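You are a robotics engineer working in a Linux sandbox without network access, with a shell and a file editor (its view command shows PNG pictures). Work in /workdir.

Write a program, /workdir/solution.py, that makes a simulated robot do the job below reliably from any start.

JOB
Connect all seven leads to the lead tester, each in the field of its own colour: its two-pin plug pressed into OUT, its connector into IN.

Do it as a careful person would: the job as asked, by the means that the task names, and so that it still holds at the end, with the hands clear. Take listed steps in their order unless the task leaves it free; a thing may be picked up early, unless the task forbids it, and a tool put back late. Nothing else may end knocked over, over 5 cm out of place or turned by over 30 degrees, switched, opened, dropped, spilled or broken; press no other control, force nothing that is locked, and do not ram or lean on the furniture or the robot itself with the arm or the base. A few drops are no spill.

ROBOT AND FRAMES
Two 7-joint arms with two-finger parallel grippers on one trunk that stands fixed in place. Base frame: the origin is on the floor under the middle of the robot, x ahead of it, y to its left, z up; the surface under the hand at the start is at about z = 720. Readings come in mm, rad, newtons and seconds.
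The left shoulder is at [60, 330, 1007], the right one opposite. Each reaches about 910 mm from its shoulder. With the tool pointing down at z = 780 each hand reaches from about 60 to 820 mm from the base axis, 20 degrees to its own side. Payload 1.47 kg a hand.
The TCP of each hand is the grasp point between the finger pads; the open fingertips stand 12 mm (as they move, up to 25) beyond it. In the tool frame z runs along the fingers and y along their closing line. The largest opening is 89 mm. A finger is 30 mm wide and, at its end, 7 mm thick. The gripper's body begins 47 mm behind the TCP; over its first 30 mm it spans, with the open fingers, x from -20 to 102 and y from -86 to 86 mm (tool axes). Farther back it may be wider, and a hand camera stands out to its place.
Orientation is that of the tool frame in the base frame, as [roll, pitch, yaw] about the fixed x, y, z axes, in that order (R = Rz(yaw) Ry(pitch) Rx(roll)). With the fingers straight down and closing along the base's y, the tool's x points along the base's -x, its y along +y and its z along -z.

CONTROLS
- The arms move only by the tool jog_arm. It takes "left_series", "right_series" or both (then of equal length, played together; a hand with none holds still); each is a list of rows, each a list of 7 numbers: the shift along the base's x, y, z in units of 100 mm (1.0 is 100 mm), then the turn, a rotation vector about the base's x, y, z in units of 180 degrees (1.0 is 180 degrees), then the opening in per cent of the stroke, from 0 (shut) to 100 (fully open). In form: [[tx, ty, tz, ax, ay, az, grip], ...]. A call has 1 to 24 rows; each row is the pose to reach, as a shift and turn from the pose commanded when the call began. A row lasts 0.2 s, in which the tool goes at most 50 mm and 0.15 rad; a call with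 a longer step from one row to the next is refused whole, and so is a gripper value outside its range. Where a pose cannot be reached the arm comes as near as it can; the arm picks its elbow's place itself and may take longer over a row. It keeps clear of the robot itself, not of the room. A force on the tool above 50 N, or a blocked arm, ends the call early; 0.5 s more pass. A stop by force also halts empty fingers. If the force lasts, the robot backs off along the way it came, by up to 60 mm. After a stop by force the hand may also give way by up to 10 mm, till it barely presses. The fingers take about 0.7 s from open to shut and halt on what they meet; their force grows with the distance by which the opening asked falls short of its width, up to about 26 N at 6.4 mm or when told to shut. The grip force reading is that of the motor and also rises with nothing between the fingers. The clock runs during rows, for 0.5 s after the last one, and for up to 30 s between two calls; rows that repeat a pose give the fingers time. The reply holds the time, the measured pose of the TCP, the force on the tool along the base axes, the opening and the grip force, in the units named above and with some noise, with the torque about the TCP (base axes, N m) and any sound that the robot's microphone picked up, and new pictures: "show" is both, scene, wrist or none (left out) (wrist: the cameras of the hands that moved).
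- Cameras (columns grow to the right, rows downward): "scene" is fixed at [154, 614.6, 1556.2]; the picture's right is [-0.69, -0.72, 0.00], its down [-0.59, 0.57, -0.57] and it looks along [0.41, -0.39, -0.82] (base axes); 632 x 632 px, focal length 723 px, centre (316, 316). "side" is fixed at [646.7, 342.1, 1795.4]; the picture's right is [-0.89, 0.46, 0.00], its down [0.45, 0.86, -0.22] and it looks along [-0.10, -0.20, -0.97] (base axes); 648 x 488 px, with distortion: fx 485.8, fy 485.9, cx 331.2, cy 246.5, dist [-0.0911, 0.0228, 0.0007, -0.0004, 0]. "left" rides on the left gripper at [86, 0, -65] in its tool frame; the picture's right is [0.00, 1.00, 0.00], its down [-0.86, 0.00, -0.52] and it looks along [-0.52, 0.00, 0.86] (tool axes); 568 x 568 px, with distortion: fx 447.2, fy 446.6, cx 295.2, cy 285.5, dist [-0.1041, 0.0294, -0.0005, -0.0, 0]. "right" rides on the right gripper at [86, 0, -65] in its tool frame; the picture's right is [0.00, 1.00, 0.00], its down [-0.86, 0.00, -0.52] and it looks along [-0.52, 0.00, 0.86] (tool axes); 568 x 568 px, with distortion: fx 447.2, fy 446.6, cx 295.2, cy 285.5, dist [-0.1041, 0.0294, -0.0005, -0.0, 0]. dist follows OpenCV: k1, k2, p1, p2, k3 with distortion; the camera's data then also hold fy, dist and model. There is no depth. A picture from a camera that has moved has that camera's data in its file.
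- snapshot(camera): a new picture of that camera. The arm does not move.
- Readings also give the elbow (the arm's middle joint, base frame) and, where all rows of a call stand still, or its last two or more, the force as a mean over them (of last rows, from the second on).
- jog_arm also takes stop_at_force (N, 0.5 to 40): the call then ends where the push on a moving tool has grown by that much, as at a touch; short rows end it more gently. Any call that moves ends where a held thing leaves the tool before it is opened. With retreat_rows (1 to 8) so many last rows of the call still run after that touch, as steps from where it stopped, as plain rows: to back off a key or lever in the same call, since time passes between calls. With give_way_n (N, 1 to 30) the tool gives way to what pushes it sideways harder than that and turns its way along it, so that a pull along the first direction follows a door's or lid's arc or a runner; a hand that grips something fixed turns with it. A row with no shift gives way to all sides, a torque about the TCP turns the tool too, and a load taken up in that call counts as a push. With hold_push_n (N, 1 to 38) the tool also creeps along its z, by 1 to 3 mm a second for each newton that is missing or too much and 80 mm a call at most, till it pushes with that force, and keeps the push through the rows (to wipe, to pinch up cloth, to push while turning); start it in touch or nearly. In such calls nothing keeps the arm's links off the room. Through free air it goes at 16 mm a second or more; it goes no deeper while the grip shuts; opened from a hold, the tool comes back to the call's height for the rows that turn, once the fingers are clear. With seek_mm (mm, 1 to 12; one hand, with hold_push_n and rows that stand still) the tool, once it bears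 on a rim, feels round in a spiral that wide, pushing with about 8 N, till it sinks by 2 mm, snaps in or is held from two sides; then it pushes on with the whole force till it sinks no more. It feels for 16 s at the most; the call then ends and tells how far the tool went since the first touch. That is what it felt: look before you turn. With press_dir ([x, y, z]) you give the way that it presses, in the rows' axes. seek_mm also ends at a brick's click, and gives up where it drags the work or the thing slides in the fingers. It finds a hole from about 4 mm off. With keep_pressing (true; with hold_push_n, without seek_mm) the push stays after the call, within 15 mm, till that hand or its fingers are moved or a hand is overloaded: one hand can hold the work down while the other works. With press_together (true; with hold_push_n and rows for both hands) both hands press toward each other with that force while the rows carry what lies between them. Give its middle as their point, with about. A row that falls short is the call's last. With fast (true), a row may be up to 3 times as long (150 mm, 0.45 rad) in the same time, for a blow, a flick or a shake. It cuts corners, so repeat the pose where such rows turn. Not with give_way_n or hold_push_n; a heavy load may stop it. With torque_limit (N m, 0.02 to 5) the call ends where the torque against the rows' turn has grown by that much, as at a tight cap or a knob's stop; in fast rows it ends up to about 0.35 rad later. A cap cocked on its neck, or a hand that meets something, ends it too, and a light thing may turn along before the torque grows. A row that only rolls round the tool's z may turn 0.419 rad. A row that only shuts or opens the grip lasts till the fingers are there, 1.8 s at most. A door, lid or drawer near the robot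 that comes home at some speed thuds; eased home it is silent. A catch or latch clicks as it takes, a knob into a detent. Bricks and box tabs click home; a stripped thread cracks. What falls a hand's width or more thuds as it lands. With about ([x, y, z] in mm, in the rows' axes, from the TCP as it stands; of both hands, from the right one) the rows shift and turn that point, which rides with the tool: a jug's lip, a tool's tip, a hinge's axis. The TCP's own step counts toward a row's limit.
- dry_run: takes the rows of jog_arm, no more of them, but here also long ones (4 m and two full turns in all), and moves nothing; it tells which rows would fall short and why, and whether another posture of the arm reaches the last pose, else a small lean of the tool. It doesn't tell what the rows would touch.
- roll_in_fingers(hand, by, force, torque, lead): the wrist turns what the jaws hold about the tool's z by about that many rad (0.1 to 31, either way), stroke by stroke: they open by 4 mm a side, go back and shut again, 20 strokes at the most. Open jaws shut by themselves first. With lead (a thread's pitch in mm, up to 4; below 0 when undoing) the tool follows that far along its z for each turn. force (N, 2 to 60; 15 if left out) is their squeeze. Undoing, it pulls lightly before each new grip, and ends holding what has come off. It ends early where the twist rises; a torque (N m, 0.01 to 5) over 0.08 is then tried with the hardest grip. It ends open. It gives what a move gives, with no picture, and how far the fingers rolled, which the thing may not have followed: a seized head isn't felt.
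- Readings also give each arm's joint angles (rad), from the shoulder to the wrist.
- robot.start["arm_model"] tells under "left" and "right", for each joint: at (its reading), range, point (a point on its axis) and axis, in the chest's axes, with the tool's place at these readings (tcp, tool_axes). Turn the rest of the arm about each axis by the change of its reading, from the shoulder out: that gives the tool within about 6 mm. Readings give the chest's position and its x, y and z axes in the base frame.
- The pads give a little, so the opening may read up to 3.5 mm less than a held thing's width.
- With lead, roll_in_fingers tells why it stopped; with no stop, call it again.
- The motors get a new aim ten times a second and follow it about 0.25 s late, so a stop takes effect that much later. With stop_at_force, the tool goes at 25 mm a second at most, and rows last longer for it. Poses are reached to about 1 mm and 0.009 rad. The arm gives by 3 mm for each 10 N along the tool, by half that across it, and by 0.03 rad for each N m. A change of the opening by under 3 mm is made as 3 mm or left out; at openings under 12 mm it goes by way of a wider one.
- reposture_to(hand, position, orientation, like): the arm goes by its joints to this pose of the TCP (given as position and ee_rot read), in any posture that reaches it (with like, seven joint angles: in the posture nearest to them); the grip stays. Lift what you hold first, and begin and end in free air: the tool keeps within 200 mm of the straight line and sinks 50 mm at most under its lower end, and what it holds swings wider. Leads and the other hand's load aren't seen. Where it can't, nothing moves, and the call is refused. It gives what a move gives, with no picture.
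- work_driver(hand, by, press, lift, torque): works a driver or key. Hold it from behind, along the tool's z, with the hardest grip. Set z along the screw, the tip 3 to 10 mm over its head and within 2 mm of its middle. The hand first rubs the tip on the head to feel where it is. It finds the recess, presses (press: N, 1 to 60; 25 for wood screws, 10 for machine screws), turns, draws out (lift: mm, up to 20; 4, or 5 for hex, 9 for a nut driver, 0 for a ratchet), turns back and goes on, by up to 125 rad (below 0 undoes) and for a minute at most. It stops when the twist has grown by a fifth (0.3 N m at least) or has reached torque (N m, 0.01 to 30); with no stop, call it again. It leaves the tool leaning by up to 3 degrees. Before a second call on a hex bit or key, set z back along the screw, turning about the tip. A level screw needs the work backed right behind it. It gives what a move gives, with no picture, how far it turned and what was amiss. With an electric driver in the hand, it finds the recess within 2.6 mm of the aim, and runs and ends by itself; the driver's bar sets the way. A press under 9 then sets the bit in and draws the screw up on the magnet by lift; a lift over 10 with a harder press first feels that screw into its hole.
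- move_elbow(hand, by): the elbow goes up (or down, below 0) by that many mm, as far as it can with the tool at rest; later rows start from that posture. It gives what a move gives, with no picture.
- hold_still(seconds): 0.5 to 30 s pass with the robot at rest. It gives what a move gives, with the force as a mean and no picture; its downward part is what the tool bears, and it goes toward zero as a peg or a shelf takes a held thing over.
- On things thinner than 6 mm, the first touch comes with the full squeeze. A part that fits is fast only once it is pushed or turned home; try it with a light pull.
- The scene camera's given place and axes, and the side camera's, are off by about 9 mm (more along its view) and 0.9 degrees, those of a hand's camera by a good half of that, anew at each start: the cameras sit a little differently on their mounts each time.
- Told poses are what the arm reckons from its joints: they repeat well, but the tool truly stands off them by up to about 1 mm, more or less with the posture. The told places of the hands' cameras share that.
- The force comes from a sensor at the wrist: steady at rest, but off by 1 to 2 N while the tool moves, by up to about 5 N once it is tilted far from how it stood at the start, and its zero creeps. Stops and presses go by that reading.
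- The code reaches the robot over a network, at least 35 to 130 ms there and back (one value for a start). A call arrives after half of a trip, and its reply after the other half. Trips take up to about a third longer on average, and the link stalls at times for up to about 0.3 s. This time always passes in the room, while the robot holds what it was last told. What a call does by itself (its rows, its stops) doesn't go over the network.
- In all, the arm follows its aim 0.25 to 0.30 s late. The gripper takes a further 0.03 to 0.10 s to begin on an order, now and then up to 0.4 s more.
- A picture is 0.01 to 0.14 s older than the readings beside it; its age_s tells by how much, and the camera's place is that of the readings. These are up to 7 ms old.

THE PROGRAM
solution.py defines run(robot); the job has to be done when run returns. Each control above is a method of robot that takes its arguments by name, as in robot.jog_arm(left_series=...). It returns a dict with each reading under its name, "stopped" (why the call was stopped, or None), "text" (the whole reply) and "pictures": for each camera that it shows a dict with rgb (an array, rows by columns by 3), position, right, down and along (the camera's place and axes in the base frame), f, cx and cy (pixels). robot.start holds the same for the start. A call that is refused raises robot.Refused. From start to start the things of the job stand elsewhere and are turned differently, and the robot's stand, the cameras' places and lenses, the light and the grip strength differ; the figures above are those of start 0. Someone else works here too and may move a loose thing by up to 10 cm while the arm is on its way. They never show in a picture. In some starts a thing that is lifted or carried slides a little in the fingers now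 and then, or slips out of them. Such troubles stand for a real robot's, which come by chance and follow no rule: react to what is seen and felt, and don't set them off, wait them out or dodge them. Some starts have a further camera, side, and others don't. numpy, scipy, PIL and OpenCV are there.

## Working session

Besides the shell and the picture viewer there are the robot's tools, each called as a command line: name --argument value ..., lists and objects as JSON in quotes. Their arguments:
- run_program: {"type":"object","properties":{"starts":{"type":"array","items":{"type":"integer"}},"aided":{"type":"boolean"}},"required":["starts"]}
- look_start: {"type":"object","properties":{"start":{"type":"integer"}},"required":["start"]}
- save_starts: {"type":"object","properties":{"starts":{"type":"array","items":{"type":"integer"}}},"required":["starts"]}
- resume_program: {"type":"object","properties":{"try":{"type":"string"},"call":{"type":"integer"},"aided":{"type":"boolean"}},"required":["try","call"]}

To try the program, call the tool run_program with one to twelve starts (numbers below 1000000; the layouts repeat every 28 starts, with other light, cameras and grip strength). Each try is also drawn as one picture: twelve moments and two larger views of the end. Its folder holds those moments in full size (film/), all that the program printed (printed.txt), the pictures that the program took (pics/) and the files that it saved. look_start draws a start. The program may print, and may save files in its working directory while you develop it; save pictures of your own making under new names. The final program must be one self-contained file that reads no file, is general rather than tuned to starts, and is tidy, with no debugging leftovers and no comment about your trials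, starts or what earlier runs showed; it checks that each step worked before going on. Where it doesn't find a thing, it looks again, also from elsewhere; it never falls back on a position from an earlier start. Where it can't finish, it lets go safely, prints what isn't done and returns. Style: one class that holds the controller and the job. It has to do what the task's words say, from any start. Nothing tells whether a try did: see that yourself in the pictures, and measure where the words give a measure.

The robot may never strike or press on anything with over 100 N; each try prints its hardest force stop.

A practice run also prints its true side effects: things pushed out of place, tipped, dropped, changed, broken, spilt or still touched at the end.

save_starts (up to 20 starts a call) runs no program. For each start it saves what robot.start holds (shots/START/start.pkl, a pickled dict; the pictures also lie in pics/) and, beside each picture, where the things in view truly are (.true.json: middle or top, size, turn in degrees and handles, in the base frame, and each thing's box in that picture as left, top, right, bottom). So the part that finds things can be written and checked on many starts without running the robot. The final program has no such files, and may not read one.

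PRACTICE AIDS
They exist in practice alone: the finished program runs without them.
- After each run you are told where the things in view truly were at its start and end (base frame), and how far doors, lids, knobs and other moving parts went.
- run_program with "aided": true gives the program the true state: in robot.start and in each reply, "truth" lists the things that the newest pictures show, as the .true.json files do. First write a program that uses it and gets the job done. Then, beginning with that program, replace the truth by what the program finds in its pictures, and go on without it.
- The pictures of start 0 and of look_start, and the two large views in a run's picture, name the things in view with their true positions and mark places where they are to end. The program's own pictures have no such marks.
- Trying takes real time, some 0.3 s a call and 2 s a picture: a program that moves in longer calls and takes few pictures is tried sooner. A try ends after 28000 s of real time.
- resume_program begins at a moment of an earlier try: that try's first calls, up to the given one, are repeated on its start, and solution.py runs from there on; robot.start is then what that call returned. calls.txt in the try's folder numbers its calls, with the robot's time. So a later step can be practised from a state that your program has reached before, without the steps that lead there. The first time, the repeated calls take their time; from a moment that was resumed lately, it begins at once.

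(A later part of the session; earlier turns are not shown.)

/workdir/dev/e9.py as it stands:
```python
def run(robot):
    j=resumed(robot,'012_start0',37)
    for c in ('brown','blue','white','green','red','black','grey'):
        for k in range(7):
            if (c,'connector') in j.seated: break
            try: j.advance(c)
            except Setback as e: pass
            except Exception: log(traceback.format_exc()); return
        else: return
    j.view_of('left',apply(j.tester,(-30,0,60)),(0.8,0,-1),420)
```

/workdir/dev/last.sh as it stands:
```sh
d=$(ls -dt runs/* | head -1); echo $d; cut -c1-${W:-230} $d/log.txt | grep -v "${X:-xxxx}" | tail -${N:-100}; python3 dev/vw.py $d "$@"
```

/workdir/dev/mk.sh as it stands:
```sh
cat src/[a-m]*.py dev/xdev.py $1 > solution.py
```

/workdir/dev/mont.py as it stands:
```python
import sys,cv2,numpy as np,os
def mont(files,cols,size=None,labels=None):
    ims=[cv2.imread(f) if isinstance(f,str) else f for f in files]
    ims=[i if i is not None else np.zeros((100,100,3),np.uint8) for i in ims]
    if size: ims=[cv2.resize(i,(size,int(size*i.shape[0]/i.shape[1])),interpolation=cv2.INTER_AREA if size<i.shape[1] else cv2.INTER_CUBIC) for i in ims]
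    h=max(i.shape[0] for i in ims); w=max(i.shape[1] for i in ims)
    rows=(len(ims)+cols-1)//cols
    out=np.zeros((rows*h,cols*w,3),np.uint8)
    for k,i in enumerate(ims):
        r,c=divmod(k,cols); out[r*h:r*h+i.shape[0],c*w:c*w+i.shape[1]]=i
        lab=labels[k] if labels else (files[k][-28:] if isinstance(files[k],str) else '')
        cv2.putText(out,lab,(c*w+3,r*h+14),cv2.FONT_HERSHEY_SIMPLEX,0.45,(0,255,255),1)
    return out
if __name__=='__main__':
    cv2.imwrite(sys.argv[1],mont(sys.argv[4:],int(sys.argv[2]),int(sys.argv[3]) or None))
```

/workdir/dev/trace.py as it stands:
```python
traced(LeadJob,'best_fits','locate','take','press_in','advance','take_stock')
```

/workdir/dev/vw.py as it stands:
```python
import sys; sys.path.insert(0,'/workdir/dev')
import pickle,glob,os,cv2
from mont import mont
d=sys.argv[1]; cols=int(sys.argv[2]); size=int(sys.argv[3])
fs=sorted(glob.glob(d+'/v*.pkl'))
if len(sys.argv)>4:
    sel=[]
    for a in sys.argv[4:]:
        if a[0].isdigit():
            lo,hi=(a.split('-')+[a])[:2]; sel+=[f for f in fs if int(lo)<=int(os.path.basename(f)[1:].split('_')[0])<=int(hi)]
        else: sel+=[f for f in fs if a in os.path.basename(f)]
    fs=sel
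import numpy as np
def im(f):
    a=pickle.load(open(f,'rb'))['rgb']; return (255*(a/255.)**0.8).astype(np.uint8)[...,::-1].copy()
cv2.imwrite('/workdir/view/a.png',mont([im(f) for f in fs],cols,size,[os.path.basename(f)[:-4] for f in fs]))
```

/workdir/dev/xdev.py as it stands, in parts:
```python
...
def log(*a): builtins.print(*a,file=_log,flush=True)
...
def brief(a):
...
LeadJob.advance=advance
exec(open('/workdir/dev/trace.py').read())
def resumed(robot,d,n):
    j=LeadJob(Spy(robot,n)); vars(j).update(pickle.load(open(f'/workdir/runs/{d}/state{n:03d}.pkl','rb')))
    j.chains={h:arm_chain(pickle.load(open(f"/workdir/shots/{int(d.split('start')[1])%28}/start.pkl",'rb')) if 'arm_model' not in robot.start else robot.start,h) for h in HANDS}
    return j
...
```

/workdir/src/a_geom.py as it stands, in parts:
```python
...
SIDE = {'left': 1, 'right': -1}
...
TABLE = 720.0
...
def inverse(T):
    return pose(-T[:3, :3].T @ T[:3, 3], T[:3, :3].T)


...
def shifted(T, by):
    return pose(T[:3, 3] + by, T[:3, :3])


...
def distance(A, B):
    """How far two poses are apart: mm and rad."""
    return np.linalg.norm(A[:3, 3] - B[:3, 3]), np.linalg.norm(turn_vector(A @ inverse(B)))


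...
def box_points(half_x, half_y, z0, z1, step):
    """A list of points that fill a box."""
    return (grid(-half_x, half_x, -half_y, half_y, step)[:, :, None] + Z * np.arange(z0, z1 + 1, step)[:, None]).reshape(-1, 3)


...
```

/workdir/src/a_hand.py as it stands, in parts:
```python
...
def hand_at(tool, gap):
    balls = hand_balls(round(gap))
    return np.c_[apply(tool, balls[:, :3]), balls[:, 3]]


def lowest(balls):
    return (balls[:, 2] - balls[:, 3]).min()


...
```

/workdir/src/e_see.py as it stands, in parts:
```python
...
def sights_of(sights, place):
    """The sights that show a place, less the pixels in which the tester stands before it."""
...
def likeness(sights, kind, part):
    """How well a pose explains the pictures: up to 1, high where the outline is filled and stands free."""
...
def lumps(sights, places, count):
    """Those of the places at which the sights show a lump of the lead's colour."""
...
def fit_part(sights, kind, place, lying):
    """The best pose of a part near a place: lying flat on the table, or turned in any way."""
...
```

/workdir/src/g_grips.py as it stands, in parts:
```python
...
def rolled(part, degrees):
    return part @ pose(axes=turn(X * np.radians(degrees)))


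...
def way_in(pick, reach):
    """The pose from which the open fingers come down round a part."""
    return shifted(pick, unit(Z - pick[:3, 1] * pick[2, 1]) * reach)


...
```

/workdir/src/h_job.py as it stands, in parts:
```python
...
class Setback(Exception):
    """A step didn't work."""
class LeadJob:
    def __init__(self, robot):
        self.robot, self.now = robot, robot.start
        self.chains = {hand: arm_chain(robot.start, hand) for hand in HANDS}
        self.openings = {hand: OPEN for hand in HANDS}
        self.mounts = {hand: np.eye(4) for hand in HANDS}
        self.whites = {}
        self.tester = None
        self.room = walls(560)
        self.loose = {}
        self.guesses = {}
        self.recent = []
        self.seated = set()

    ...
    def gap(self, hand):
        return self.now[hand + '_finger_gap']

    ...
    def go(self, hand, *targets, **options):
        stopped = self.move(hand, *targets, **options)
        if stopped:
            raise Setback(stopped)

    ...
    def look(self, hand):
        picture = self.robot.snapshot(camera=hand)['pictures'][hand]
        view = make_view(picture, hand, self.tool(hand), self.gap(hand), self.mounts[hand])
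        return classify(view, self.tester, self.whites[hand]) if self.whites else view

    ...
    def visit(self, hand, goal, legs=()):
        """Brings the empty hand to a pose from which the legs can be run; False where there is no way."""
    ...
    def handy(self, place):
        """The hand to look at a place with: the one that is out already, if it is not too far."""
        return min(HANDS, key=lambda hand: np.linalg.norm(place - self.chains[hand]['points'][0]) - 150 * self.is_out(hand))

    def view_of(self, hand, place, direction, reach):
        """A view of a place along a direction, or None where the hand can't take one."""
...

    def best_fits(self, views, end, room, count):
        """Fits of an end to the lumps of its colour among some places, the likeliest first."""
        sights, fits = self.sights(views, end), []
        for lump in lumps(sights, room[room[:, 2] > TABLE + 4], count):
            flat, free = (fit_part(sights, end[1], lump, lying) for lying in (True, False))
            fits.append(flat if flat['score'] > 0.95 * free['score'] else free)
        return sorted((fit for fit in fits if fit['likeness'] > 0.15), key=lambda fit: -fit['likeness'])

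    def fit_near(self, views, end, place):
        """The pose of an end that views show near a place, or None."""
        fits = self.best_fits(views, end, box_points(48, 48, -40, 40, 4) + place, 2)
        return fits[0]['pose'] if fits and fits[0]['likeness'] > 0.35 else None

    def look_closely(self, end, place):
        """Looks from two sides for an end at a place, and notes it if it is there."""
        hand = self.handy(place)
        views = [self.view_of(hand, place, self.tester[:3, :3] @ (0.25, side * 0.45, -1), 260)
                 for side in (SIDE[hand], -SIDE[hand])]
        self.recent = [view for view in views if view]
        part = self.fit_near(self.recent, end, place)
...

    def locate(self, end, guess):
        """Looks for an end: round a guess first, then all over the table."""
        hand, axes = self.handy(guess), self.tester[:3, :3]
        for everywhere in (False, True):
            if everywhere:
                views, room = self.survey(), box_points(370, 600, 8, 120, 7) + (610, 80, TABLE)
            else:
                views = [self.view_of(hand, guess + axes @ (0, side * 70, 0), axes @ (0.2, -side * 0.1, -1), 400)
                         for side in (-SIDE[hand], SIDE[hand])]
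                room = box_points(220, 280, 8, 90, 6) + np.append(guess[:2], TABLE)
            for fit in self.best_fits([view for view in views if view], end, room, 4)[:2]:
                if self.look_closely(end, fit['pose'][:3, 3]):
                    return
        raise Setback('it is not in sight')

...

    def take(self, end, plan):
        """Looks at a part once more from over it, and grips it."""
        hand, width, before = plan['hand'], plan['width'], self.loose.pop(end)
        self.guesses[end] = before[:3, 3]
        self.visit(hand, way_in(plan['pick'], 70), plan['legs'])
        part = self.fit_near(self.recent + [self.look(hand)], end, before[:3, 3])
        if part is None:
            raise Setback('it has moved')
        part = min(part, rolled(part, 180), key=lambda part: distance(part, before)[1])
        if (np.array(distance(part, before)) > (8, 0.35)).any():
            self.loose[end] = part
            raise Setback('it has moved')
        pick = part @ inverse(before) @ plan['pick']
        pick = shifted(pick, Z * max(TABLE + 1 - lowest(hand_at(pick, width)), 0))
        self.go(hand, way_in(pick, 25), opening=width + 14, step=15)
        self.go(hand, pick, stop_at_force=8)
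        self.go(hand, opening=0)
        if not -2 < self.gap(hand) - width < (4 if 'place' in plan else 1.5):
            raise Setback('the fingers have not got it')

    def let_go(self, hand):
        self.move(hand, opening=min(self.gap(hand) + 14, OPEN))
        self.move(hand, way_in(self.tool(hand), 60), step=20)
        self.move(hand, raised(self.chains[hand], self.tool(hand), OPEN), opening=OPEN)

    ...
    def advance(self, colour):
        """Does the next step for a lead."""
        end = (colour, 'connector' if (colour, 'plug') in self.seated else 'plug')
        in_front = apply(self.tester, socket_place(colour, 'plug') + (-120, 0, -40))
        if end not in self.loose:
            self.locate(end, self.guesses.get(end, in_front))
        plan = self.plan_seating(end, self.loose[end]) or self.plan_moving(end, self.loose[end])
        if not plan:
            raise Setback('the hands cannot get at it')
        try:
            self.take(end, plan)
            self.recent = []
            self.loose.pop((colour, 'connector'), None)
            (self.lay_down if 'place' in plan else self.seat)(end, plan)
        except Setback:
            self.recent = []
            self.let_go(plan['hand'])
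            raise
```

View /workdir/view/a.png

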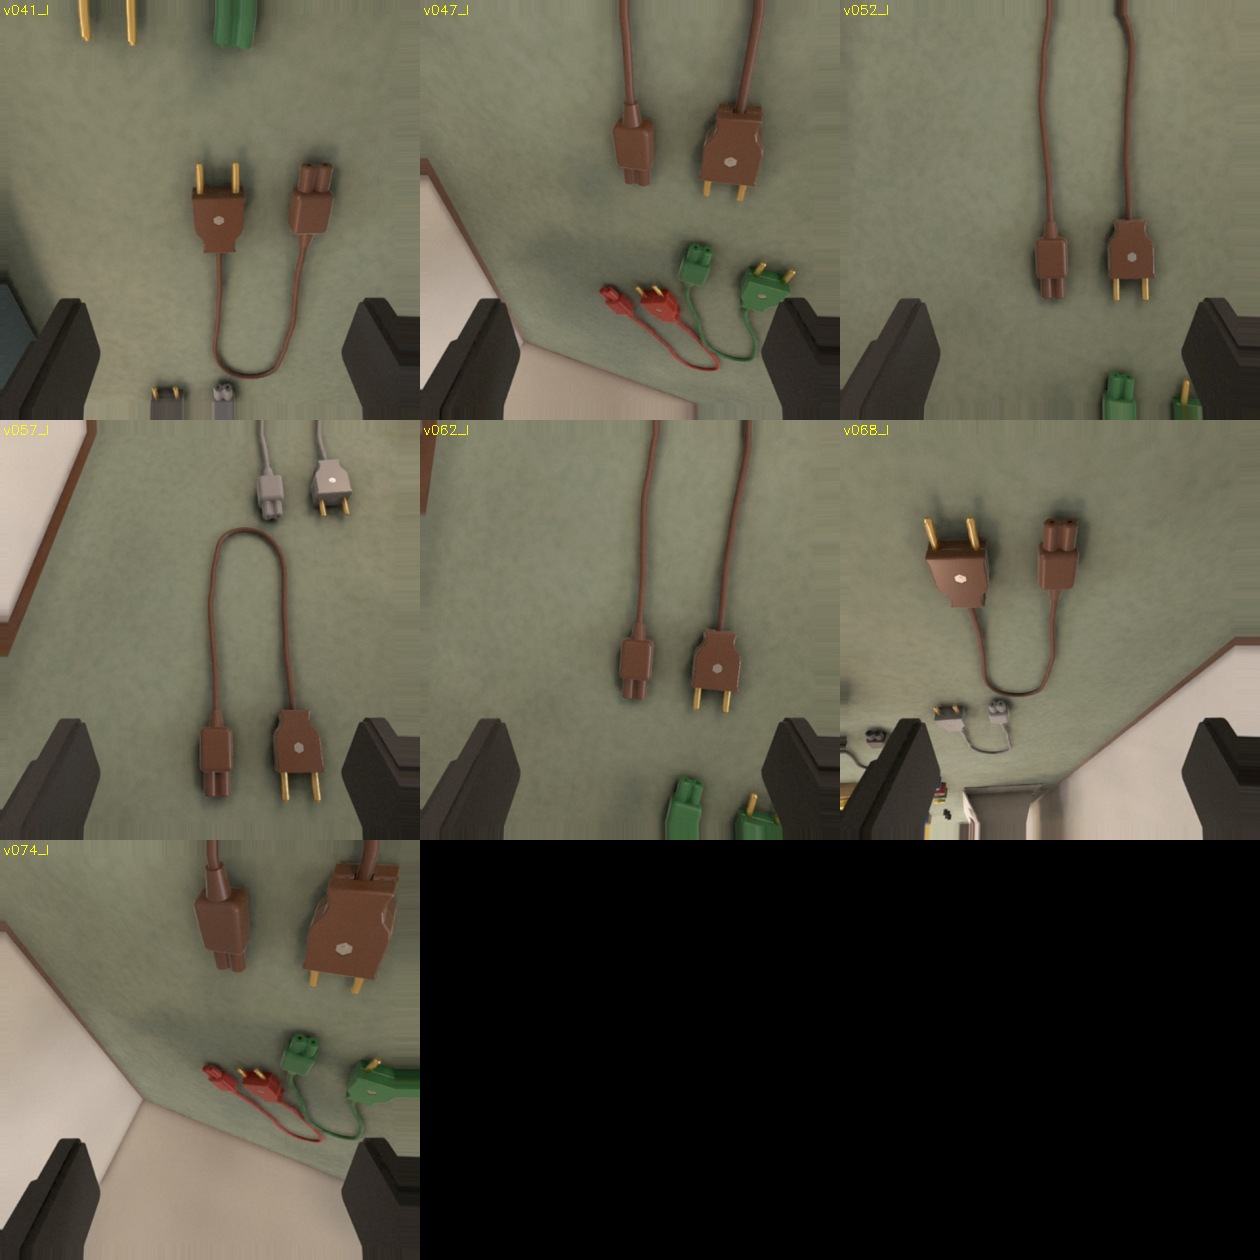

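```bash
cd /workdir && python3 - <<'E'
import re
p='src/h_job.py'; s=open(p).read()
a=s.index("    def best_fits("); b=s.index("    def locate(")
s=s[:a]+'''    def best_fits(self, views, end, room, count):
        """Fits of an end to the lumps of its colour among some places, the likeliest first."""
        sights = self.sights(views, end)
        fits = [fit_anyhow(sights, end[1], lump) for lump in lumps(sights, room[room[:, 2] > TABLE + 4], count)]
        return sorted((fit for fit in fits if fit['likeness'] > 0.15), key=lambda fit: -fit['likeness'])

    def look_closely(self, end, place):
        """Looks from two sides for an end at a place, and notes it if it is there."""
        hand = self.handy(place)
        views = [self.view_of(hand, place, self.tester[:3, :3] @ (0.25, side * 0.45, -1), 260)
                 for side in (SIDE[hand], -SIDE[hand])]
        views = [view for view in views if view]
        for fit in self.best_fits(views, end, box_points(48, 48, -40, 40, 4) + place, 3):
            if fit['likeness'] > 0.35:
                self.loose[end], self.recent = fit['pose'], {end: views}
                return True
        return False

'''+s[b:]
s=s.replace("        self.recent = []\n        self.seated = set()","        self.recent = {}\n        self.seated = set()")
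a=s.index("    def take("); b=s.index("    def let_go(")
s=s[:a]+'''    def aim(self, end, plan):
        """Looks at a part once more from over it; returns the pose for gripping it."""
        hand, before = plan['hand'], self.loose[end]
        self.visit(hand, way_in(plan['pick'], 70), plan['legs'])
        self.guesses[end] = self.loose.pop(end)[:3, 3]
        earlier, view = self.recent.pop(end, []), self.look(hand)
        sights = self.sights([view] + earlier, end)
        fit = fit_anyhow(sights, end[1], before[:3, 3]) if earlier else fit_part(sights, end[1], before[:3, 3], True)
        part = min(fit['pose'], rolled(fit['pose'], 180), key=lambda part: distance(part, before)[1])
        if min(fit['likeness'], likeness(sights_of(sights[:1], part[:3, 3]), end[1], part) + 0.15) < 0.35:
            raise Setback('it is not where it was')
        if (np.array(distance(part, before)) > (8, 0.35)).any():
            self.loose[end], self.recent = part, {end: earlier and [view] + earlier}
            raise Setback('it does not lie as it seemed to')
        pick = part @ inverse(before) @ plan['pick']
        return shifted(pick, Z * max(TABLE + 1 - lowest(hand_at(pick, plan['width'])), 0))

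    def take(self, plan, pick):
        hand, width = plan['hand'], plan['width']
        self.go(hand, way_in(pick, 25), opening=width + 14, step=15)
        self.go(hand, pick, stop_at_force=8)
        self.go(hand, opening=0)
        if not -2 < self.gap(hand) - width < (4 if 'place' in plan else 1.5):
            raise Setback('the fingers have not got it')

'''+s[b:]
a=s.index("        try:\n            self.take(")
s=s[:a]+'''        pick = self.aim(end, plan)
        try:
            self.take(plan, pick)
            self.loose.pop((colour, 'connector'), None)
            (self.lay_down if 'place' in plan else self.seat)(end, plan)
        except Setback:
            self.let_go(plan['hand'])
            raise
'''
open(p,'w').write(s)
p='src/e_see.py'; s=open(p).read()
s+='''

def fit_anyhow(sights, kind, place):
    """The best pose of a part near a place; it is taken to lie flat unless another pose fits clearly better."""
    flat, free = (fit_part(sights, kind, place, lying) for lying in (True, False))
    return flat if flat['score'] > 0.95 * free['score'] else free
'''
open(p,'w').write(s)
p='dev/xdev.py'; s=open(p).read()
s=s.replace("    j.chains={h:","    j.recent={}; j.chains={h:")
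s=s.replace("exec(open('/workdir/dev/trace.py').read())","""_fa=fit_anyhow
def fit_anyhow(*a):
    r=_fa(*a); log('      anyhow',len(a[0]),a[1],a[2],brief(r)); return r
exec(open('/workdir/dev/trace.py').read())""")
open(p,'w').write(s)
E
echo "traced(LeadJob,'locate','aim','press_in','advance','take_stock')" > dev/trace.py; sh dev/mk.sh dev/e9.py
```

```text
(no output)
```

resume_program --try "011_start0" --call 37 --aided true

```text
start 0: the program ran to its end; ended at 490 s after 252 calls; force stops 0; side effects: none; picture: runs/015_start0/film.png
truly, at the start (base frame, mm): black lead middle [629.0, -224.0, 723.0]; black lead plug middle [604.0, -115.0, 727.0], turned 0.0 degrees; black lead connector middle [656.0, -117.0, 727.0], turned 0.0 degrees; red lead middle [720.0, 462.0, 723.0]; red lead plug middle [767.0, 360.0, 727.0], turned -142.0 degrees; red lead connector middle [806.0, 393.0, 727.0], turned -142.0 degrees; white lead middle [477.0, -208.0, 723.0]; white lead plug middle [449.0, -100.0, 727.0], turned 1.0 degrees; white lead connector middle [501.0, -101.0, 727.0], turned 1.0 degrees; blue lead middle [368.0, 503.0, 723.0]; blue lead plug middle [403.0, 397.0, 727.0], turned -148.0 degrees; blue lead connector middle [447.0, 426.0, 727.0], turned -148.0 degrees; brown lead middle [802.0, 78.0, 723.0]; brown lead plug middle [758.0, 181.0, 727.0], turned 10.0 degrees; brown lead connector middle [809.0, 188.0, 727.0], turned 10.0 degrees; green lead middle [695.0, 386.0, 723.0]
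truly, at the end (base frame, mm): black lead middle [629.0, -224.0, 723.0]; black lead plug middle [604.0, -115.0, 727.0], turned 0.0 degrees; black lead connector middle [656.0, -117.0, 727.0], turned 0.0 degrees; red lead middle [720.0, 462.0, 723.0]; red lead plug middle [767.0, 360.0, 727.0], turned -142.0 degrees; red lead connector middle [806.0, 393.0, 727.0], turned -142.0 degrees; white lead middle [571.0, 220.0, 876.0]; white lead plug middle [573.0, 192.0, 785.0], turned 100.0 degrees; white lead connector middle [518.0, 183.0, 787.0], turned 101.0 degrees; blue lead middle [606.0, 113.0, 837.0]; blue lead plug middle [581.0, 145.0, 785.0], turned 100.0 degrees; blue lead connector middle [526.0, 136.0, 787.0], turned 100.0 degrees; brown lead middle [617.0, 96.0, 818.0]; brown lead plug middle [589.0, 98.0, 785.0], turned 100.0 degrees; brown lead connector middle [534.0, 89.0, 787.0], turned 99.0 degrees; green lead middle [623.0, 22.0, 841.0]
```

```bash
cd /workdir && X=' jog .*\]$\|anyhow\| rep \|STATE' N=130 W=220 sh dev/last.sh 6 260
```

```text
runs/015_start0
    #82 look left plug:[589.0, 98.0, 785.0] yaw 100.0 tilt 0 connector:[494.0, 21.0, 754.0] yaw 91.0 tilt 58
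<aim SETBACK it does not lie as it seemed to
<advance SETBACK it does not lie as it seemed to
>advance brown
>aim (brown,connector) plan(left pick [498.   25.4 778.5] x=[-88 -37  31] z=[-25 -20 -95] grip [-20.6  17.9   0. ] x=[56 83  0] z=[ 83 -56   0] w=14.0 cost=7.3)
    #84 look left plug:[589.0, 98.0, 785.0] yaw 100.0 tilt 0 connector:[494.0, 21.0, 754.0] yaw 91.0 tilt 58
<aim SETBACK it does not lie as it seemed to
<advance SETBACK it does not lie as it seemed to
>advance brown
>aim (brown,connector) plan(right pick [494.1  33.7 775.8] x=[-99 -13  -9] z=[ 14 -46 -88] grip [-18.3   0.   19. ] x=[81  0 59] z=[ 59   0 -81] w=21.0 cost=3.8)
    #88 look right plug:[589.0, 98.0, 785.0] yaw 100.0 tilt 0 connector:[494.0, 21.0, 754.0] yaw 91.0 tilt 58
<aim <[493.9  34.2 774.5] x=[-99 -12 -10] z=[ 15 -48 -86]> [3.1s]
>press_in (brown,connector) plan(right pick [494.1  33.7 775.8] x=[-99 -13  -9] z=[ 14 -46 -88] grip [-18.3   0.   19. ] x=[81  0 59] z=[ 59   0 -81] w=21.0 cost=3.8)
    #93 look right plug:[589.0, 98.0, 785.0] yaw 100.0 tilt 0 connector:[533.0, 89.0, 848.0] yaw 100.0 tilt 4
    #95 jog r n=2 t=164 real=3.2/57 p=[514.7, 86.7, 801.1] F=[1.6, -1.5, -1.1] gap=20.8 q=[0.152, 0.744, 0.826, 2.073, -2.176, 1.066, -0.838] the right tool went since the first touch: [-0.5, 0.4, -15.7] heard: snap stop
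<press_in True [4.8s]
>advance blue
>aim (blue,plug) plan(left pick [392.3 417.  746.4] x=[ 27 -42  87] z=[ 46 -73 -50] grip [-22.    0.   18.9] x=[50  0 87] z=[ 87   0 -50] w=28.0 cost=1.3)
    #101 look left plug:[403.0, 397.0, 727.0] yaw -148.0 tilt 90 connector:[447.0, 426.0, 727.0] yaw -148.0 tilt 90
<aim <[392.3 415.4 746.4] x=[ 26 -42  87] z=[ 46 -74 -50]> [2.0s]
>press_in (blue,plug) plan(left pick [392.3 417.  746.4] x=[ 27 -42  87] z=[ 46 -73 -50] grip [-22.    0.   18.9] x=[50  0 87] z=[ 87   0 -50] w=28.0 cost=1.3)
    #107 look left plug:[582.0, 147.0, 849.0] yaw 101.0 tilt 1 connector:[472.0, 165.0, 749.0] yaw 126.0 tilt 51
    #109 jog l n=2 t=192 real=4.3/73 p=[562.0, 141.8, 809.3] F=[0.7, 0.0, -0.8] gap=28.1 q=[0.08, 0.332, 0.278, 2.238, -1.337, 0.335, -1.419] the left tool went since the first touch: [-0.3, 0.3, -8.6] stopped in row 2 (
    #112 jog l n=2 t=198 real=4.7/79 p=[562.1, 141.7, 805.5] F=[2.6, -1.4, -5.3] gap=28.1 q=[0.096, 0.34, 0.26, 2.234, -1.367, 0.332, -1.386] the left tool went since the first touch: [-0.8, 0.2, -12.4] heard: snap stopp
<press_in True [12.7s]
>advance blue
>locate (blue,connector) [462.7 125.5 734.9]
    #117 look left plug:[581.0, 145.0, 785.0] yaw 100.0 tilt 0 connector:[469.0, 166.0, 757.0] yaw 91.0 tilt 63
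    #119 look left plug:[581.0, 145.0, 785.0] yaw 100.0 tilt 0 connector:[469.0, 166.0, 757.0] yaw 91.0 tilt 63
    #121 look left plug:[581.0, 145.0, 785.0] yaw 100.0 tilt 0 connector:[469.0, 166.0, 757.0] yaw 91.0 tilt 63
    #123 look left plug:[581.0, 145.0, 785.0] yaw 100.0 tilt 0 connector:[469.0, 166.0, 757.0] yaw 91.0 tilt 63
>aim (blue,connector) plan(left pick [473.6 152.2 779.6] x=[-100   -7   -1] z=[ -3  56 -83] grip [-18.3   0.   19. ] x=[81  0 59] z=[ 59   0 -81] w=21.0 cost=1.5)
    #126 look left plug:[581.0, 145.0, 785.0] yaw 100.0 tilt 0 connector:[469.0, 166.0, 757.0] yaw 91.0 tilt 63
<aim <[473.7 152.4 779.5] x=[-100   -6    0] z=[ -3  56 -83]> [2.3s]
>press_in (blue,connector) plan(left pick [473.6 152.2 779.6] x=[-100   -7   -1] z=[ -3  56 -83] grip [-18.3   0.   19. ] x=[81  0 59] z=[ 59   0 -81] w=21.0 cost=1.5)
    #131 look left plug:[581.0, 145.0, 785.0] yaw 100.0 tilt 0 connector:[526.0, 136.0, 846.0] yaw 101.0 tilt 3
    #133 jog l n=2 t=233 real=3.4/99 p=[506.7, 132.1, 802.7] F=[-0.5, 0.4, 0.7] gap=20.8 q=[0.199, 0.291, 0.433, 2.485, -2.108, 0.874, -0.463] the left tool went since the first touch: [-1.7, 0.0, -13.9] heard: snap stop
<press_in True [4.9s]
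>advance white
>aim (white,plug) plan(right pick [ 448.6 -121.8  746.4] x=[-1 50 87] z=[ -2  87 -50] grip [-22.    0.   18.9] x=[50  0 87] z=[ 87   0 -50] w=28.0 cost=1.5)
    #139 look right plug:[449.0, -100.0, 727.0] yaw 1.0 tilt 90 connector:[501.0, -101.0, 727.0] yaw 0.0 tilt 90
<aim <[ 448.2 -122.2  746.4] x=[-1 50 87] z=[ -2  87 -50]> [2.0s]
>press_in (white,plug) plan(right pick [ 448.6 -121.8  746.4] x=[-1 50 87] z=[ -2  87 -50] grip [-22.    0.   18.9] x=[50  0 87] z=[ 87   0 -50] w=28.0 cost=1.5)
    #145 look right plug:[574.0, 193.0, 849.0] yaw 99.0 tilt 1 connector:[462.0, 222.0, 745.0] yaw 77.0 tilt 44
    #147 jog r n=2 t=261 real=3.8/115 p=[552.5, 189.0, 804.6] F=[1.4, 0.3, -0.1] gap=28.1 q=[0.553, 0.859, 0.438, 1.463, -1.14, 0.698, -1.691] the right tool went since the first touch: [-1.8, -0.7, -17.3] heard: snap st
<press_in True [5.5s]
>advance white
>locate (white,connector) [454.6 172.8 734.9]
    #153 look left plug:[573.0, 192.0, 785.0] yaw 100.0 tilt 0 connector:[464.0, 216.0, 746.0] yaw 104.0 tilt 44
    #155 look left plug:[573.0, 192.0, 785.0] yaw 100.0 tilt 0 connector:[464.0, 216.0, 746.0] yaw 104.0 tilt 44
    #157 look left plug:[573.0, 192.0, 785.0] yaw 100.0 tilt 0 connector:[464.0, 216.0, 746.0] yaw 104.0 tilt 44
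    #159 look left plug:[573.0, 192.0, 785.0] yaw 100.0 tilt 0 connector:[464.0, 216.0, 746.0] yaw 104.0 tilt 44
>aim (white,connector) plan(left pick [460.7 223.1 771. ] x=[-95 -29 -10] z=[ 18 -26 -95] grip [-19.8   0.   18.3] x=[71  0 71] z=[ 71   0 -71] w=21.0 cost=-0.0)
    #163 look left plug:[573.0, 192.0, 785.0] yaw 100.0 tilt 0 connector:[464.0, 216.0, 746.0] yaw 104.0 tilt 44
<aim <[460.5 224.2 770.7] x=[-96 -26 -12] z=[ 20 -29 -94]> [2.3s]
>press_in (white,connector) plan(left pick [460.7 223.1 771. ] x=[-95 -29 -10] z=[ 18 -26 -95] grip [-19.8   0.   18.3] x=[71  0 71] z=[ 71   0 -71] w=21.0 cost=-0.0)
    #168 look left plug:[573.0, 192.0, 785.0] yaw 100.0 tilt 0 connector:[517.0, 184.0, 847.0] yaw 100.0 tilt 1
    #170 jog l n=2 t=298 real=3.5/135 p=[499.6, 179.3, 804.1] F=[1.1, -0.1, -0.7] gap=20.8 q=[0.737, 0.175, -0.302, 2.501, -2.105, 0.476, -0.504] the left tool went since the first touch: [-1.3, -0.5, -12.1] heard: snap 
<press_in True [5.2s]
>advance green
>aim (green,plug) plan(left pick [696.8 303.7 746.4] x=[  3 -50  87] z=[  6 -86 -50] grip [-22.    0.   18.9] x=[50  0 87] z=[ 87   0 -50] w=28.0 cost=2.3)
    #176 look left
<aim <[696.5 302.9 746.4] x=[  3 -50  87] z=[  5 -86 -50]> [2.0s]
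>press_in (green,plug) plan(left pick [696.8 303.7 746.4] x=[  3 -50  87] z=[  6 -86 -50] grip [-22.    0.   18.9] x=[50  0 87] z=[ 87   0 -50] w=28.0 cost=2.3)
    #183 look left
    #185 jog l n=2 t=328 real=4.4/155 p=[579.2, 47.0, 806.0] F=[0.5, -0.4, 0.7] gap=28.1 q=[0.698, 0.468, -0.171, 2.04, -0.918, 0.356, -1.585] the left tool went since the first touch: [-0.3, -0.5, -11.7] heard: snap sto
<press_in True [6.5s]
>advance green
>locate (green,connector) [479.   30.9 734.9]
    #190 look left
    #192 look left
    #194 look left
    #196 look left
>aim (green,connector) plan(right pick [500.7  -9.  775.4] x=[-99  11   2] z=[  0  20 -98] grip [-19.8   0.   20.3] x=[71  0 71] z=[ 71   0 -71] w=21.0 cost=3.1)
    #200 look right
<aim <[500.5  -7.2 775.4] x=[-99  17   2] z=[  0  14 -99]> [2.8s]
    #202 jog r n=1 t=355 real=0.5/168 p=[499.3, -10.6, 794.3] F=[-0.1, 0.2, 0.3] gap=35.1 q=[0.129, 0.489, 0.487, 2.025, -0.171, 0.606, -2.278] stopped in row 1 (right hand): the force on the tool changed by as much as w
<advance SETBACK stopped in row 1 (right hand): the force on the tool changed by as much as was asked; the commanded pose now lies on the row's line, as far along as the tool got
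>advance green
>locate (green,connector) [500.9  -3.3 747.7]
    #207 look right
    #209 look right
    #211 look right
    #213 look right
>aim (green,connector) plan(right pick [501.   -9.  773.5] x=[-99  10   2] z=[  0  22 -98] grip [-19.8   0.   19.3] x=[71  0 71] z=[ 71   0 -71] w=21.0 cost=2.8)
    #215 look right
<aim <[501.4  -7.3 773.9] x=[-99  16   3] z=[ -1  16 -99]> [1.9s]
    #217 jog r n=1 t=377 real=0.6/179 p=[501.2, -9.5, 794.9] F=[-0.8, -0.5, 1.2] gap=34.8 q=[0.066, 0.508, 0.55, 2.019, -0.211, 0.604, -2.262] stopped in row 1 (right hand): the force on the tool changed by as much as wa
<advance SETBACK stopped in row 1 (right hand): the force on the tool changed by as much as was asked; the commanded pose now lies on the row's line, as far along as the tool got
>advance green
>locate (green,connector) [500.6  -3.  746.6]
    #222 look right
    #224 look right
    #226 look right
    #228 look right
>aim (green,connector) plan(right pick [500.7  -9.4 773.9] x=[-100   10    3] z=[ -1  22 -98] grip [-19.8   0.   19.3] x=[71  0 71] z=[ 71   0 -71] w=21.0 cost=2.8)
    #230 look right
<aim <[500.8  -7.6 774.1] x=[-99  16   3] z=[ -1  16 -99]> [1.8s]
    #232 jog r n=1 t=399 real=0.6/190 p=[500.7, -11.2, 794.6] F=[0.1, -1.2, 1.9] gap=34.3 q=[0.019, 0.517, 0.593, 2.026, -0.251, 0.602, -2.244] stopped in row 1 (right hand): the force on the tool changed by as much as w
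<advance SETBACK stopped in row 1 (right hand): the force on the tool changed by as much as was asked; the commanded pose now lies on the row's line, as far along as the tool got
>advance green
>locate (green,connector) [500.1  -3.3 747. ]
    #237 look right
    #239 look right
    #241 look right
    #243 look right
>aim (green,connector) plan(right pick [500.5  -8.9 774.1] x=[-99  10   2] z=[  0  21 -98] grip [-19.8   0.   19.3] x=[71  0 71] z=[ 71   0 -71] w=21.0 cost=2.8)
    #245 look right
<aim <[500.9  -7.3 774.5] x=[-99  17   3] z=[ -1  15 -99]> [1.8s]
    #247 jog r n=1 t=419 real=0.6/200 p=[501.4, -10.1, 794.8] F=[-0.1, -0.7, 2.0] gap=35.6 q=[-0.021, 0.543, 0.646, 2.005, -0.319, 0.635, -2.173] stopped in row 1 (right hand): the force on the tool changed by as much as
<advance SETBACK stopped in row 1 (right hand): the force on the tool changed by as much as was asked; the commanded pose now lies on the row's line, as far along as the tool got
>advance green
>locate (green,connector) [500.1  -3.1 747.1]
    #252 look right
    #254 look right
    #256 look right
    #258 look right
>aim (green,connector) plan(left pick [484.6   1.2 761.2] x=[ 45 -15  88] z=[ 85 -24 -47] grip [ 2.9  0.  21.6] x=[-94   0  34] z=[-34   0 -94] w=21.0 cost=2.6 place [390.6 -45.1 726.9])
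    #263 look left
<aim <[484.3  -0.  760.2] x=[ 42 -16  89] z=[ 88 -20 -44]> [3.3s]
    #273 look left
    #275 look left
>advance green
>aim (green,connector) plan(right pick [434.  -39.7 758.8] x=[-93   7  36] z=[-34  20 -92] grip [-19.8   0.   18.3] x=[71  0 71] z=[ 71   0 -71] w=21.0 cost=0.5)
    #279 look right
<aim <[434.2 -36.6 759. ] x=[-92  18  36] z=[-35   9 -93]> [3.4s]
>press_in (green,connector) plan(right pick [434.  -39.7 758.8] x=[-93   7  36] z=[-34  20 -92] grip [-19.8   0.   18.3] x=[71  0 71] z=[ 71   0 -71] w=21.0 cost=0.5)
    #284 look right
    #286 jog r n=2 t=486 real=3.4/233 p=[522.9, 38.5, 804.7] F=[1.8, -0.7, -2.2] gap=20.8 q=[0.559, 0.464, 0.188, 2.087, -1.934, 0.506, -0.833] the right tool went since the first touch: [-0.5, -0.2, -11.2] heard: snap s
<press_in True [5.1s]
```

View /workdir/runs/015_start0/film.png

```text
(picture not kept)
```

```bash
cd /workdir && grep -n "#109\|#112\|#202\|#201\|#26[3-9]\|#27[0-2]" runs/015_start0/log.txt | cut -c1-520; grep "anyhow" runs/015_start0/log.txt | cut -c1-200 | head -30; python3 dev/vw.py runs/015_start0 3 420 194-200 263-279
```

```text
118:    #109 jog l n=2 t=192 real=4.3/73 p=[562.0, 141.8, 809.3] F=[0.7, 0.0, -0.8] gap=28.1 q=[0.08, 0.332, 0.278, 2.238, -1.337, 0.335, -1.419] the left tool went since the first touch: [-0.3, 0.3, -8.6] stopped in row 2 (left hand): it sank and bears again, or is held from two sides; the commanded pose is now the measured one
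121:    #112 jog l n=2 t=198 real=4.7/79 p=[562.1, 141.7, 805.5] F=[2.6, -1.4, -5.3] gap=28.1 q=[0.096, 0.34, 0.26, 2.234, -1.367, 0.332, -1.386] the left tool went since the first touch: [-0.8, 0.2, -12.4] heard: snap stopped in row 2 (left hand): it sank and bears again, or is held from two sides; the commanded pose is now the measured one
266:    #201 jog r n=4 t=354 real=0.4/168 p=[500.5, -11.2, 800.0] F=[0.0, 0.5, -0.2] gap=35.1 q=[0.124, 0.478, 0.49, 2.019, -0.162, 0.62, -2.283]
267:    #202 jog r n=1 t=355 real=0.5/168 p=[499.3, -10.6, 794.3] F=[-0.1, 0.2, 0.3] gap=35.1 q=[0.129, 0.489, 0.487, 2.025, -0.171, 0.606, -2.278] stopped in row 1 (right hand): the force on the tool changed by as much as was asked; the commanded pose now lies on the row's line, as far along as the tool got
382:    #263 look left
385:    #264 jog l n=4 t=444 real=0.4/211 p=[484.0, -0.9, 785.7] F=[0.0, 0.2, -0.9] gap=35.1 q=[0.543, 0.918, 0.475, 2.272, 0.728, -1.342, -0.379]
386:    #265 jog l n=1 t=446 real=0.4/211 p=[484.7, -0.0, 759.5] F=[0.0, 0.1, -0.8] gap=35.1 q=[0.565, 1.002, 0.442, 2.222, 0.703, -1.367, -0.354]
387:    #266 jog l n=1 t=447 real=0.6/212 p=[484.8, 0.1, 759.4] F=[0.1, 0.3, -0.9] gap=20.8 q=[0.565, 1.002, 0.442, 2.222, 0.703, -1.367, -0.354]
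388:    #267 jog l n=11 t=450 real=2.4/214 p=[387.5, -46.3, 795.5] F=[0.5, 0.4, -0.7] gap=21.3 q=[0.539, 0.929, 0.833, 1.583, 2.026, -1.175, -0.937]
389:    #268 jog l n=1 t=452 real=1.7/216 p=[388.1, -46.7, 754.4] F=[0.5, 0.2, -0.6] gap=21.3 q=[0.579, 0.998, 0.778, 1.58, 1.97, -1.129, -0.874]
390:    #269 jog l n=1 t=453 real=0.7/217 p=[388.1, -46.7, 754.4] F=[0.4, 0.3, -0.6] gap=34.8 q=[0.579, 0.998, 0.778, 1.58, 1.97, -1.127, -0.874]
391:    #270 jog l n=4 t=454 real=0.5/217 p=[388.1, -46.8, 813.7] F=[0.4, 0.5, -0.9] gap=34.8 q=[0.536, 0.906, 0.846, 1.569, 2.044, -1.206, -0.955]
392:    #271 jog l n=5 t=456 real=0.4/218 p=[387.8, -46.4, 1016.5] F=[0.3, 0.3, -0.7] gap=88.9 q=[0.529, 0.754, 1.002, 1.189, 2.187, -1.6, -1.271]
393:    #272 jog l n=10 t=459 real=0.6/218 p=[328.2, -78.4, 888.8] F=[0.1, 0.4, -0.6] gap=88.9 q=[0.588, 0.878, 1.052, 1.566, 1.979, -1.436, -2.19]
      anyhow 2 plug [413.5 101.1 731.4] fit(like=0.79 score=1836 lying=True [413.1 118.9 727.5] x=[ -3 100   0] z=[  0   0 100])
      anyhow 2 plug [405.5 113.1 751.4] fit(like=0.79 score=1818 lying=True [413.1 118.9 727.5] x=[ -3 100   0] z=[  0   0 100])
      anyhow 2 plug [413.5 125.1 727.4] fit(like=0.79 score=1837 lying=True [413.1 118.9 727.5] x=[ -3 100   0] z=[  0   0 100])
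      anyhow 3 plug [413.1 118.9 727.5] fit(like=0.62 score=2300 lying=True [412.6 119.1 727.5] x=[ -3 100   0] z=[  0   0 100])
      anyhow 2 connector [490.9  20.2 752. ] fit(like=0.75 score=1549 lying=False [493.7  20.5 750.6] x=[-70 -37 -61] z=[ 71 -43 -56])
      anyhow 2 connector [502.9  20.2 728. ] fit(like=0.84 score=1628 lying=False [493.5  20.5 751. ] x=[-67 -38 -64] z=[ 74 -39 -55])
      anyhow 2 connector [490.9  26.2 776. ] fit(like=0.75 score=1542 lying=False [493.6  20.4 750.5] x=[-70 -37 -61] z=[ 71 -44 -55])
      anyhow 2 connector [478.9   8.2 734. ] fit(like=0.76 score=1564 lying=False [494.3  20.4 749.6] x=[-72 -36 -59] z=[-69  46  56])
      anyhow 2 connector [489.5  20.5 751. ] fit(like=0.75 score=1394 lying=False [493.6  21.3 751.2] x=[-70 -36 -62] z=[-49  87   5])
      anyhow 2 connector [505.5  28.5 767. ] fit(like=0.76 score=1431 lying=False [493.6  21.4 752.5] x=[-73 -37 -57] z=[-68  44  58])
      anyhow 2 connector [493.5  20.5 727. ] fit(like=0.75 score=1464 lying=False [493.6  21.3 751.1] x=[-69 -35 -63] z=[-49  87   5])
      anyhow 3 connector [493.6  21.4 752.5] fit(like=0.75 score=2064 lying=False [494.2  21.3 751.8] x=[-70 -37 -61] z=[ 52 -85  -8])
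      anyhow 4 connector [494.2  21.3 751.8] fit(like=0.71 score=2770 lying=False [494.1  21.2 752.5] x=[-72 -38 -59] z=[ 69 -47 -55])
      anyhow 5 connector [494.1  21.2 752.5] fit(like=0.71 score=3413 lying=False [494.3  21.1 751.6] x=[-71 -38 -59] z=[-70  49  52])
      anyhow 2 connector [464.7 169.5 752. ] fit(like=0.81 score=1686 lying=False [469.8 167.3 755.9] x=[-81  28 -52] z=[-58 -56  60])
      anyhow 2 connector [470.7 163.5 776. ] fit(like=0.81 score=1680 lying=False [469.8 167.3 755.8] x=[-80  28 -52] z=[-58 -55  60])
      anyhow 2 connector [482.7 169.5 734. ] fit(like=0.90 score=1716 lying=False [469.6 167.2 756.1] x=[-79  28 -55] z=[-60 -54  59])
      anyhow 2 connector [458.7 175.5 728. ] fit(like=0.49 score=1468 lying=False [473.1 166.6 753.7] x=[ 64 -26  72] z=[ 39 -69 -60])
      anyhow 2 connector [469.6 167.2 756.1] fit(like=0.83 score=1574 lying=False [469.2 166.6 757.9] x=[-82  27 -50] z=[-56 -49  66])
      anyhow 2 connector [453.6 175.2 740.1] fit(like=0.83 score=1573 lying=False [469.5 166.4 758.4] x=[-84  27 -46] z=[ 54  46 -70])
      anyhow 2 connector [469.6 163.2 780.1] fit(like=0.82 score=1560 lying=False [469.2 166.6 757.8] x=[-82  27 -50] z=[ 57  51 -65])
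      anyhow 3 connector [469.2 166.6 757.9] fit(like=0.84 score=2355 lying=False [469.3 166.7 757.8] x=[-82  28 -49] z=[-56 -48  67])
      anyhow 2 connector [462.6 216.8 740. ] fit(like=0.81 score=1569 lying=False [464.6 215.9 743.8] x=[-53 -38 -76] z=[-83   6  55])
      anyhow 2 connector [462.6 216.8 764. ] fit(like=0.70 score=1557 lying=False [464.7 215.9 744. ] x=[-53 -38 -76] z=[ 84  -9 -54])
      anyhow 2 connector [600.6  72.8 806. ] fit(like=-0.07 score=13 lying=False [602.5  66.6 805.5] x=[ 56 -26 -78] z=[-83 -18 -53])
      anyhow 2 connector [450.6 186.8 800. ] fit(like=0.31 score=723 lying=True [465.5 217.1 727. ] x=[66 76  0] z=[  0   0 100])
      anyhow 2 connector [460.6 211.9 739.8] fit(like=0.79 score=1534 lying=False [464.5 215.8 745.4] x=[-55 -39 -74] z=[ 80   2 -60])
      anyhow 2 connector [464.6 215.9 763.8] fit(like=0.74 score=1520 lying=False [464.5 215.8 745.3] x=[-54 -39 -75] z=[ 80   1 -59])
      anyhow 2 connector [452.6 187.9 783.8] fit(like=0.24 score=929 lying=False [465.4 215.8 748.1] x=[  0  10 -99] z=[-44  89   9])
      anyhow 3 connector [464.5 215.8 745.4] fit(like=0.76 score=2312 lying=False [464.8 216.1 745.3] x=[-54 -39 -75] z=[-82   2  58])
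```

View /workdir/view/a.png

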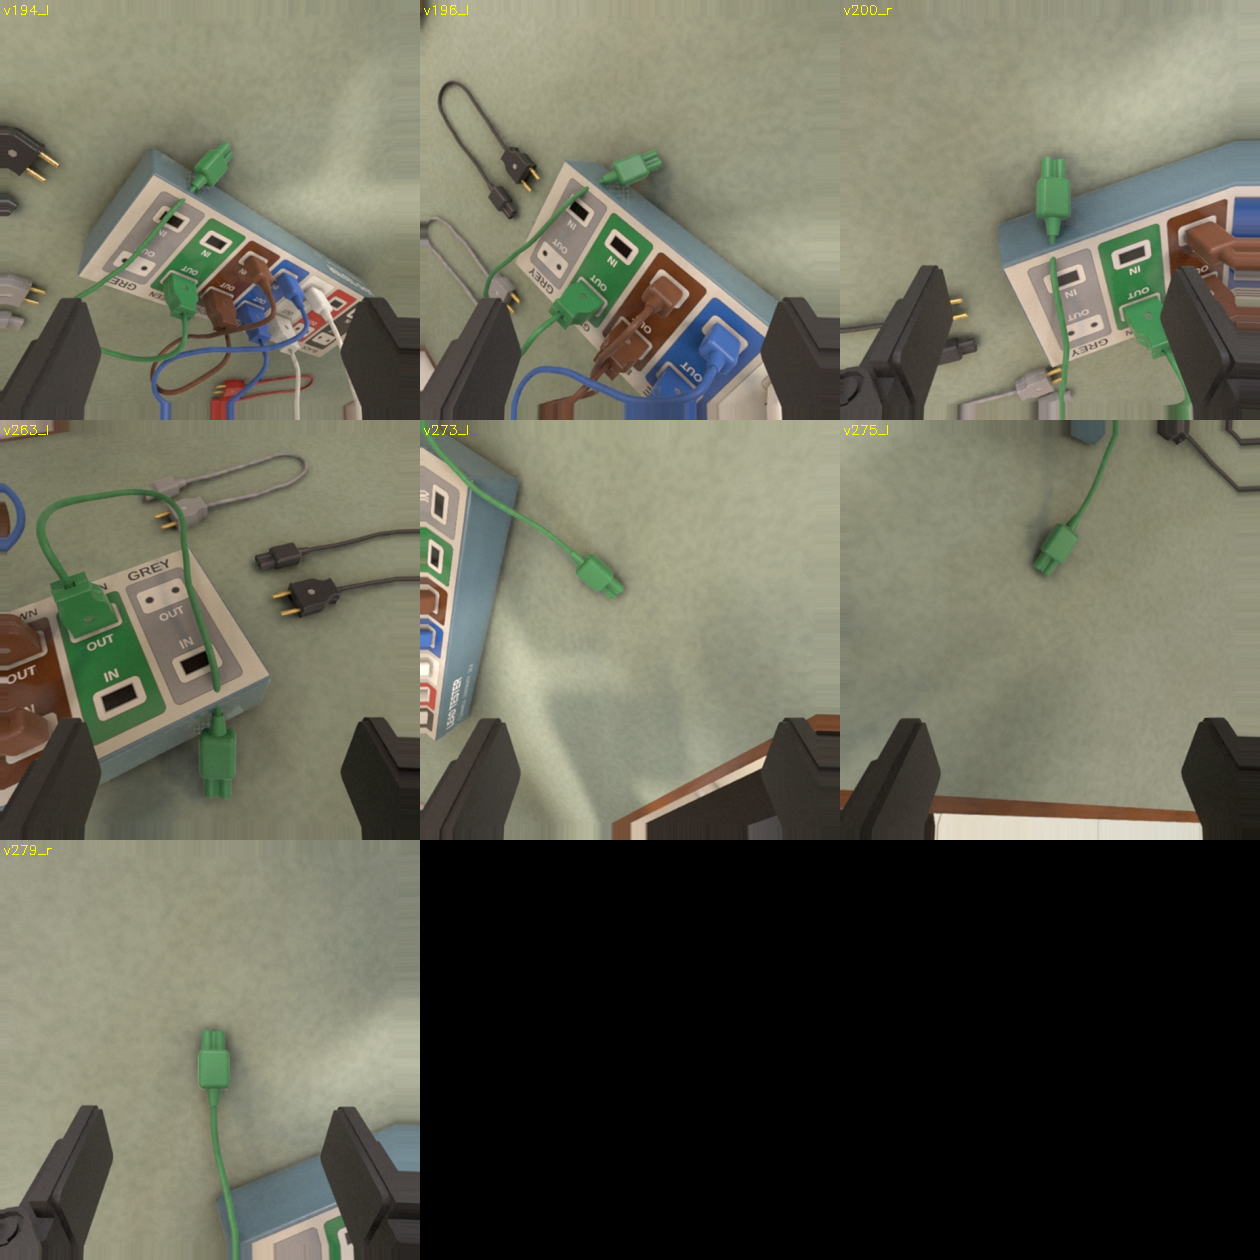

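```bash
cd /workdir && grep -A1 ">press_in" runs/015_start0/log.txt | grep look | cut -c1-120; python3 dev/vw.py runs/015_start0 4 320 $(grep -A1 ">press_in" runs/015_start0/log.txt | grep look | awk '{print substr($1,2)}')
```

```text
    #64 look right plug:[590.0, 99.0, 848.0] yaw 100.0 tilt 1 connector:[498.0, 14.0, 750.0] yaw 57.0 tilt 53
    #93 look right plug:[589.0, 98.0, 785.0] yaw 100.0 tilt 0 connector:[533.0, 89.0, 848.0] yaw 100.0 tilt 4
    #107 look left plug:[582.0, 147.0, 849.0] yaw 101.0 tilt 1 connector:[472.0, 165.0, 749.0] yaw 126.0 tilt 51
    #131 look left plug:[581.0, 145.0, 785.0] yaw 100.0 tilt 0 connector:[526.0, 136.0, 846.0] yaw 101.0 tilt 3
    #145 look right plug:[574.0, 193.0, 849.0] yaw 99.0 tilt 1 connector:[462.0, 222.0, 745.0] yaw 77.0 tilt 44
    #168 look left plug:[573.0, 192.0, 785.0] yaw 100.0 tilt 0 connector:[517.0, 184.0, 847.0] yaw 100.0 tilt 1
    #183 look left
    #284 look right
```

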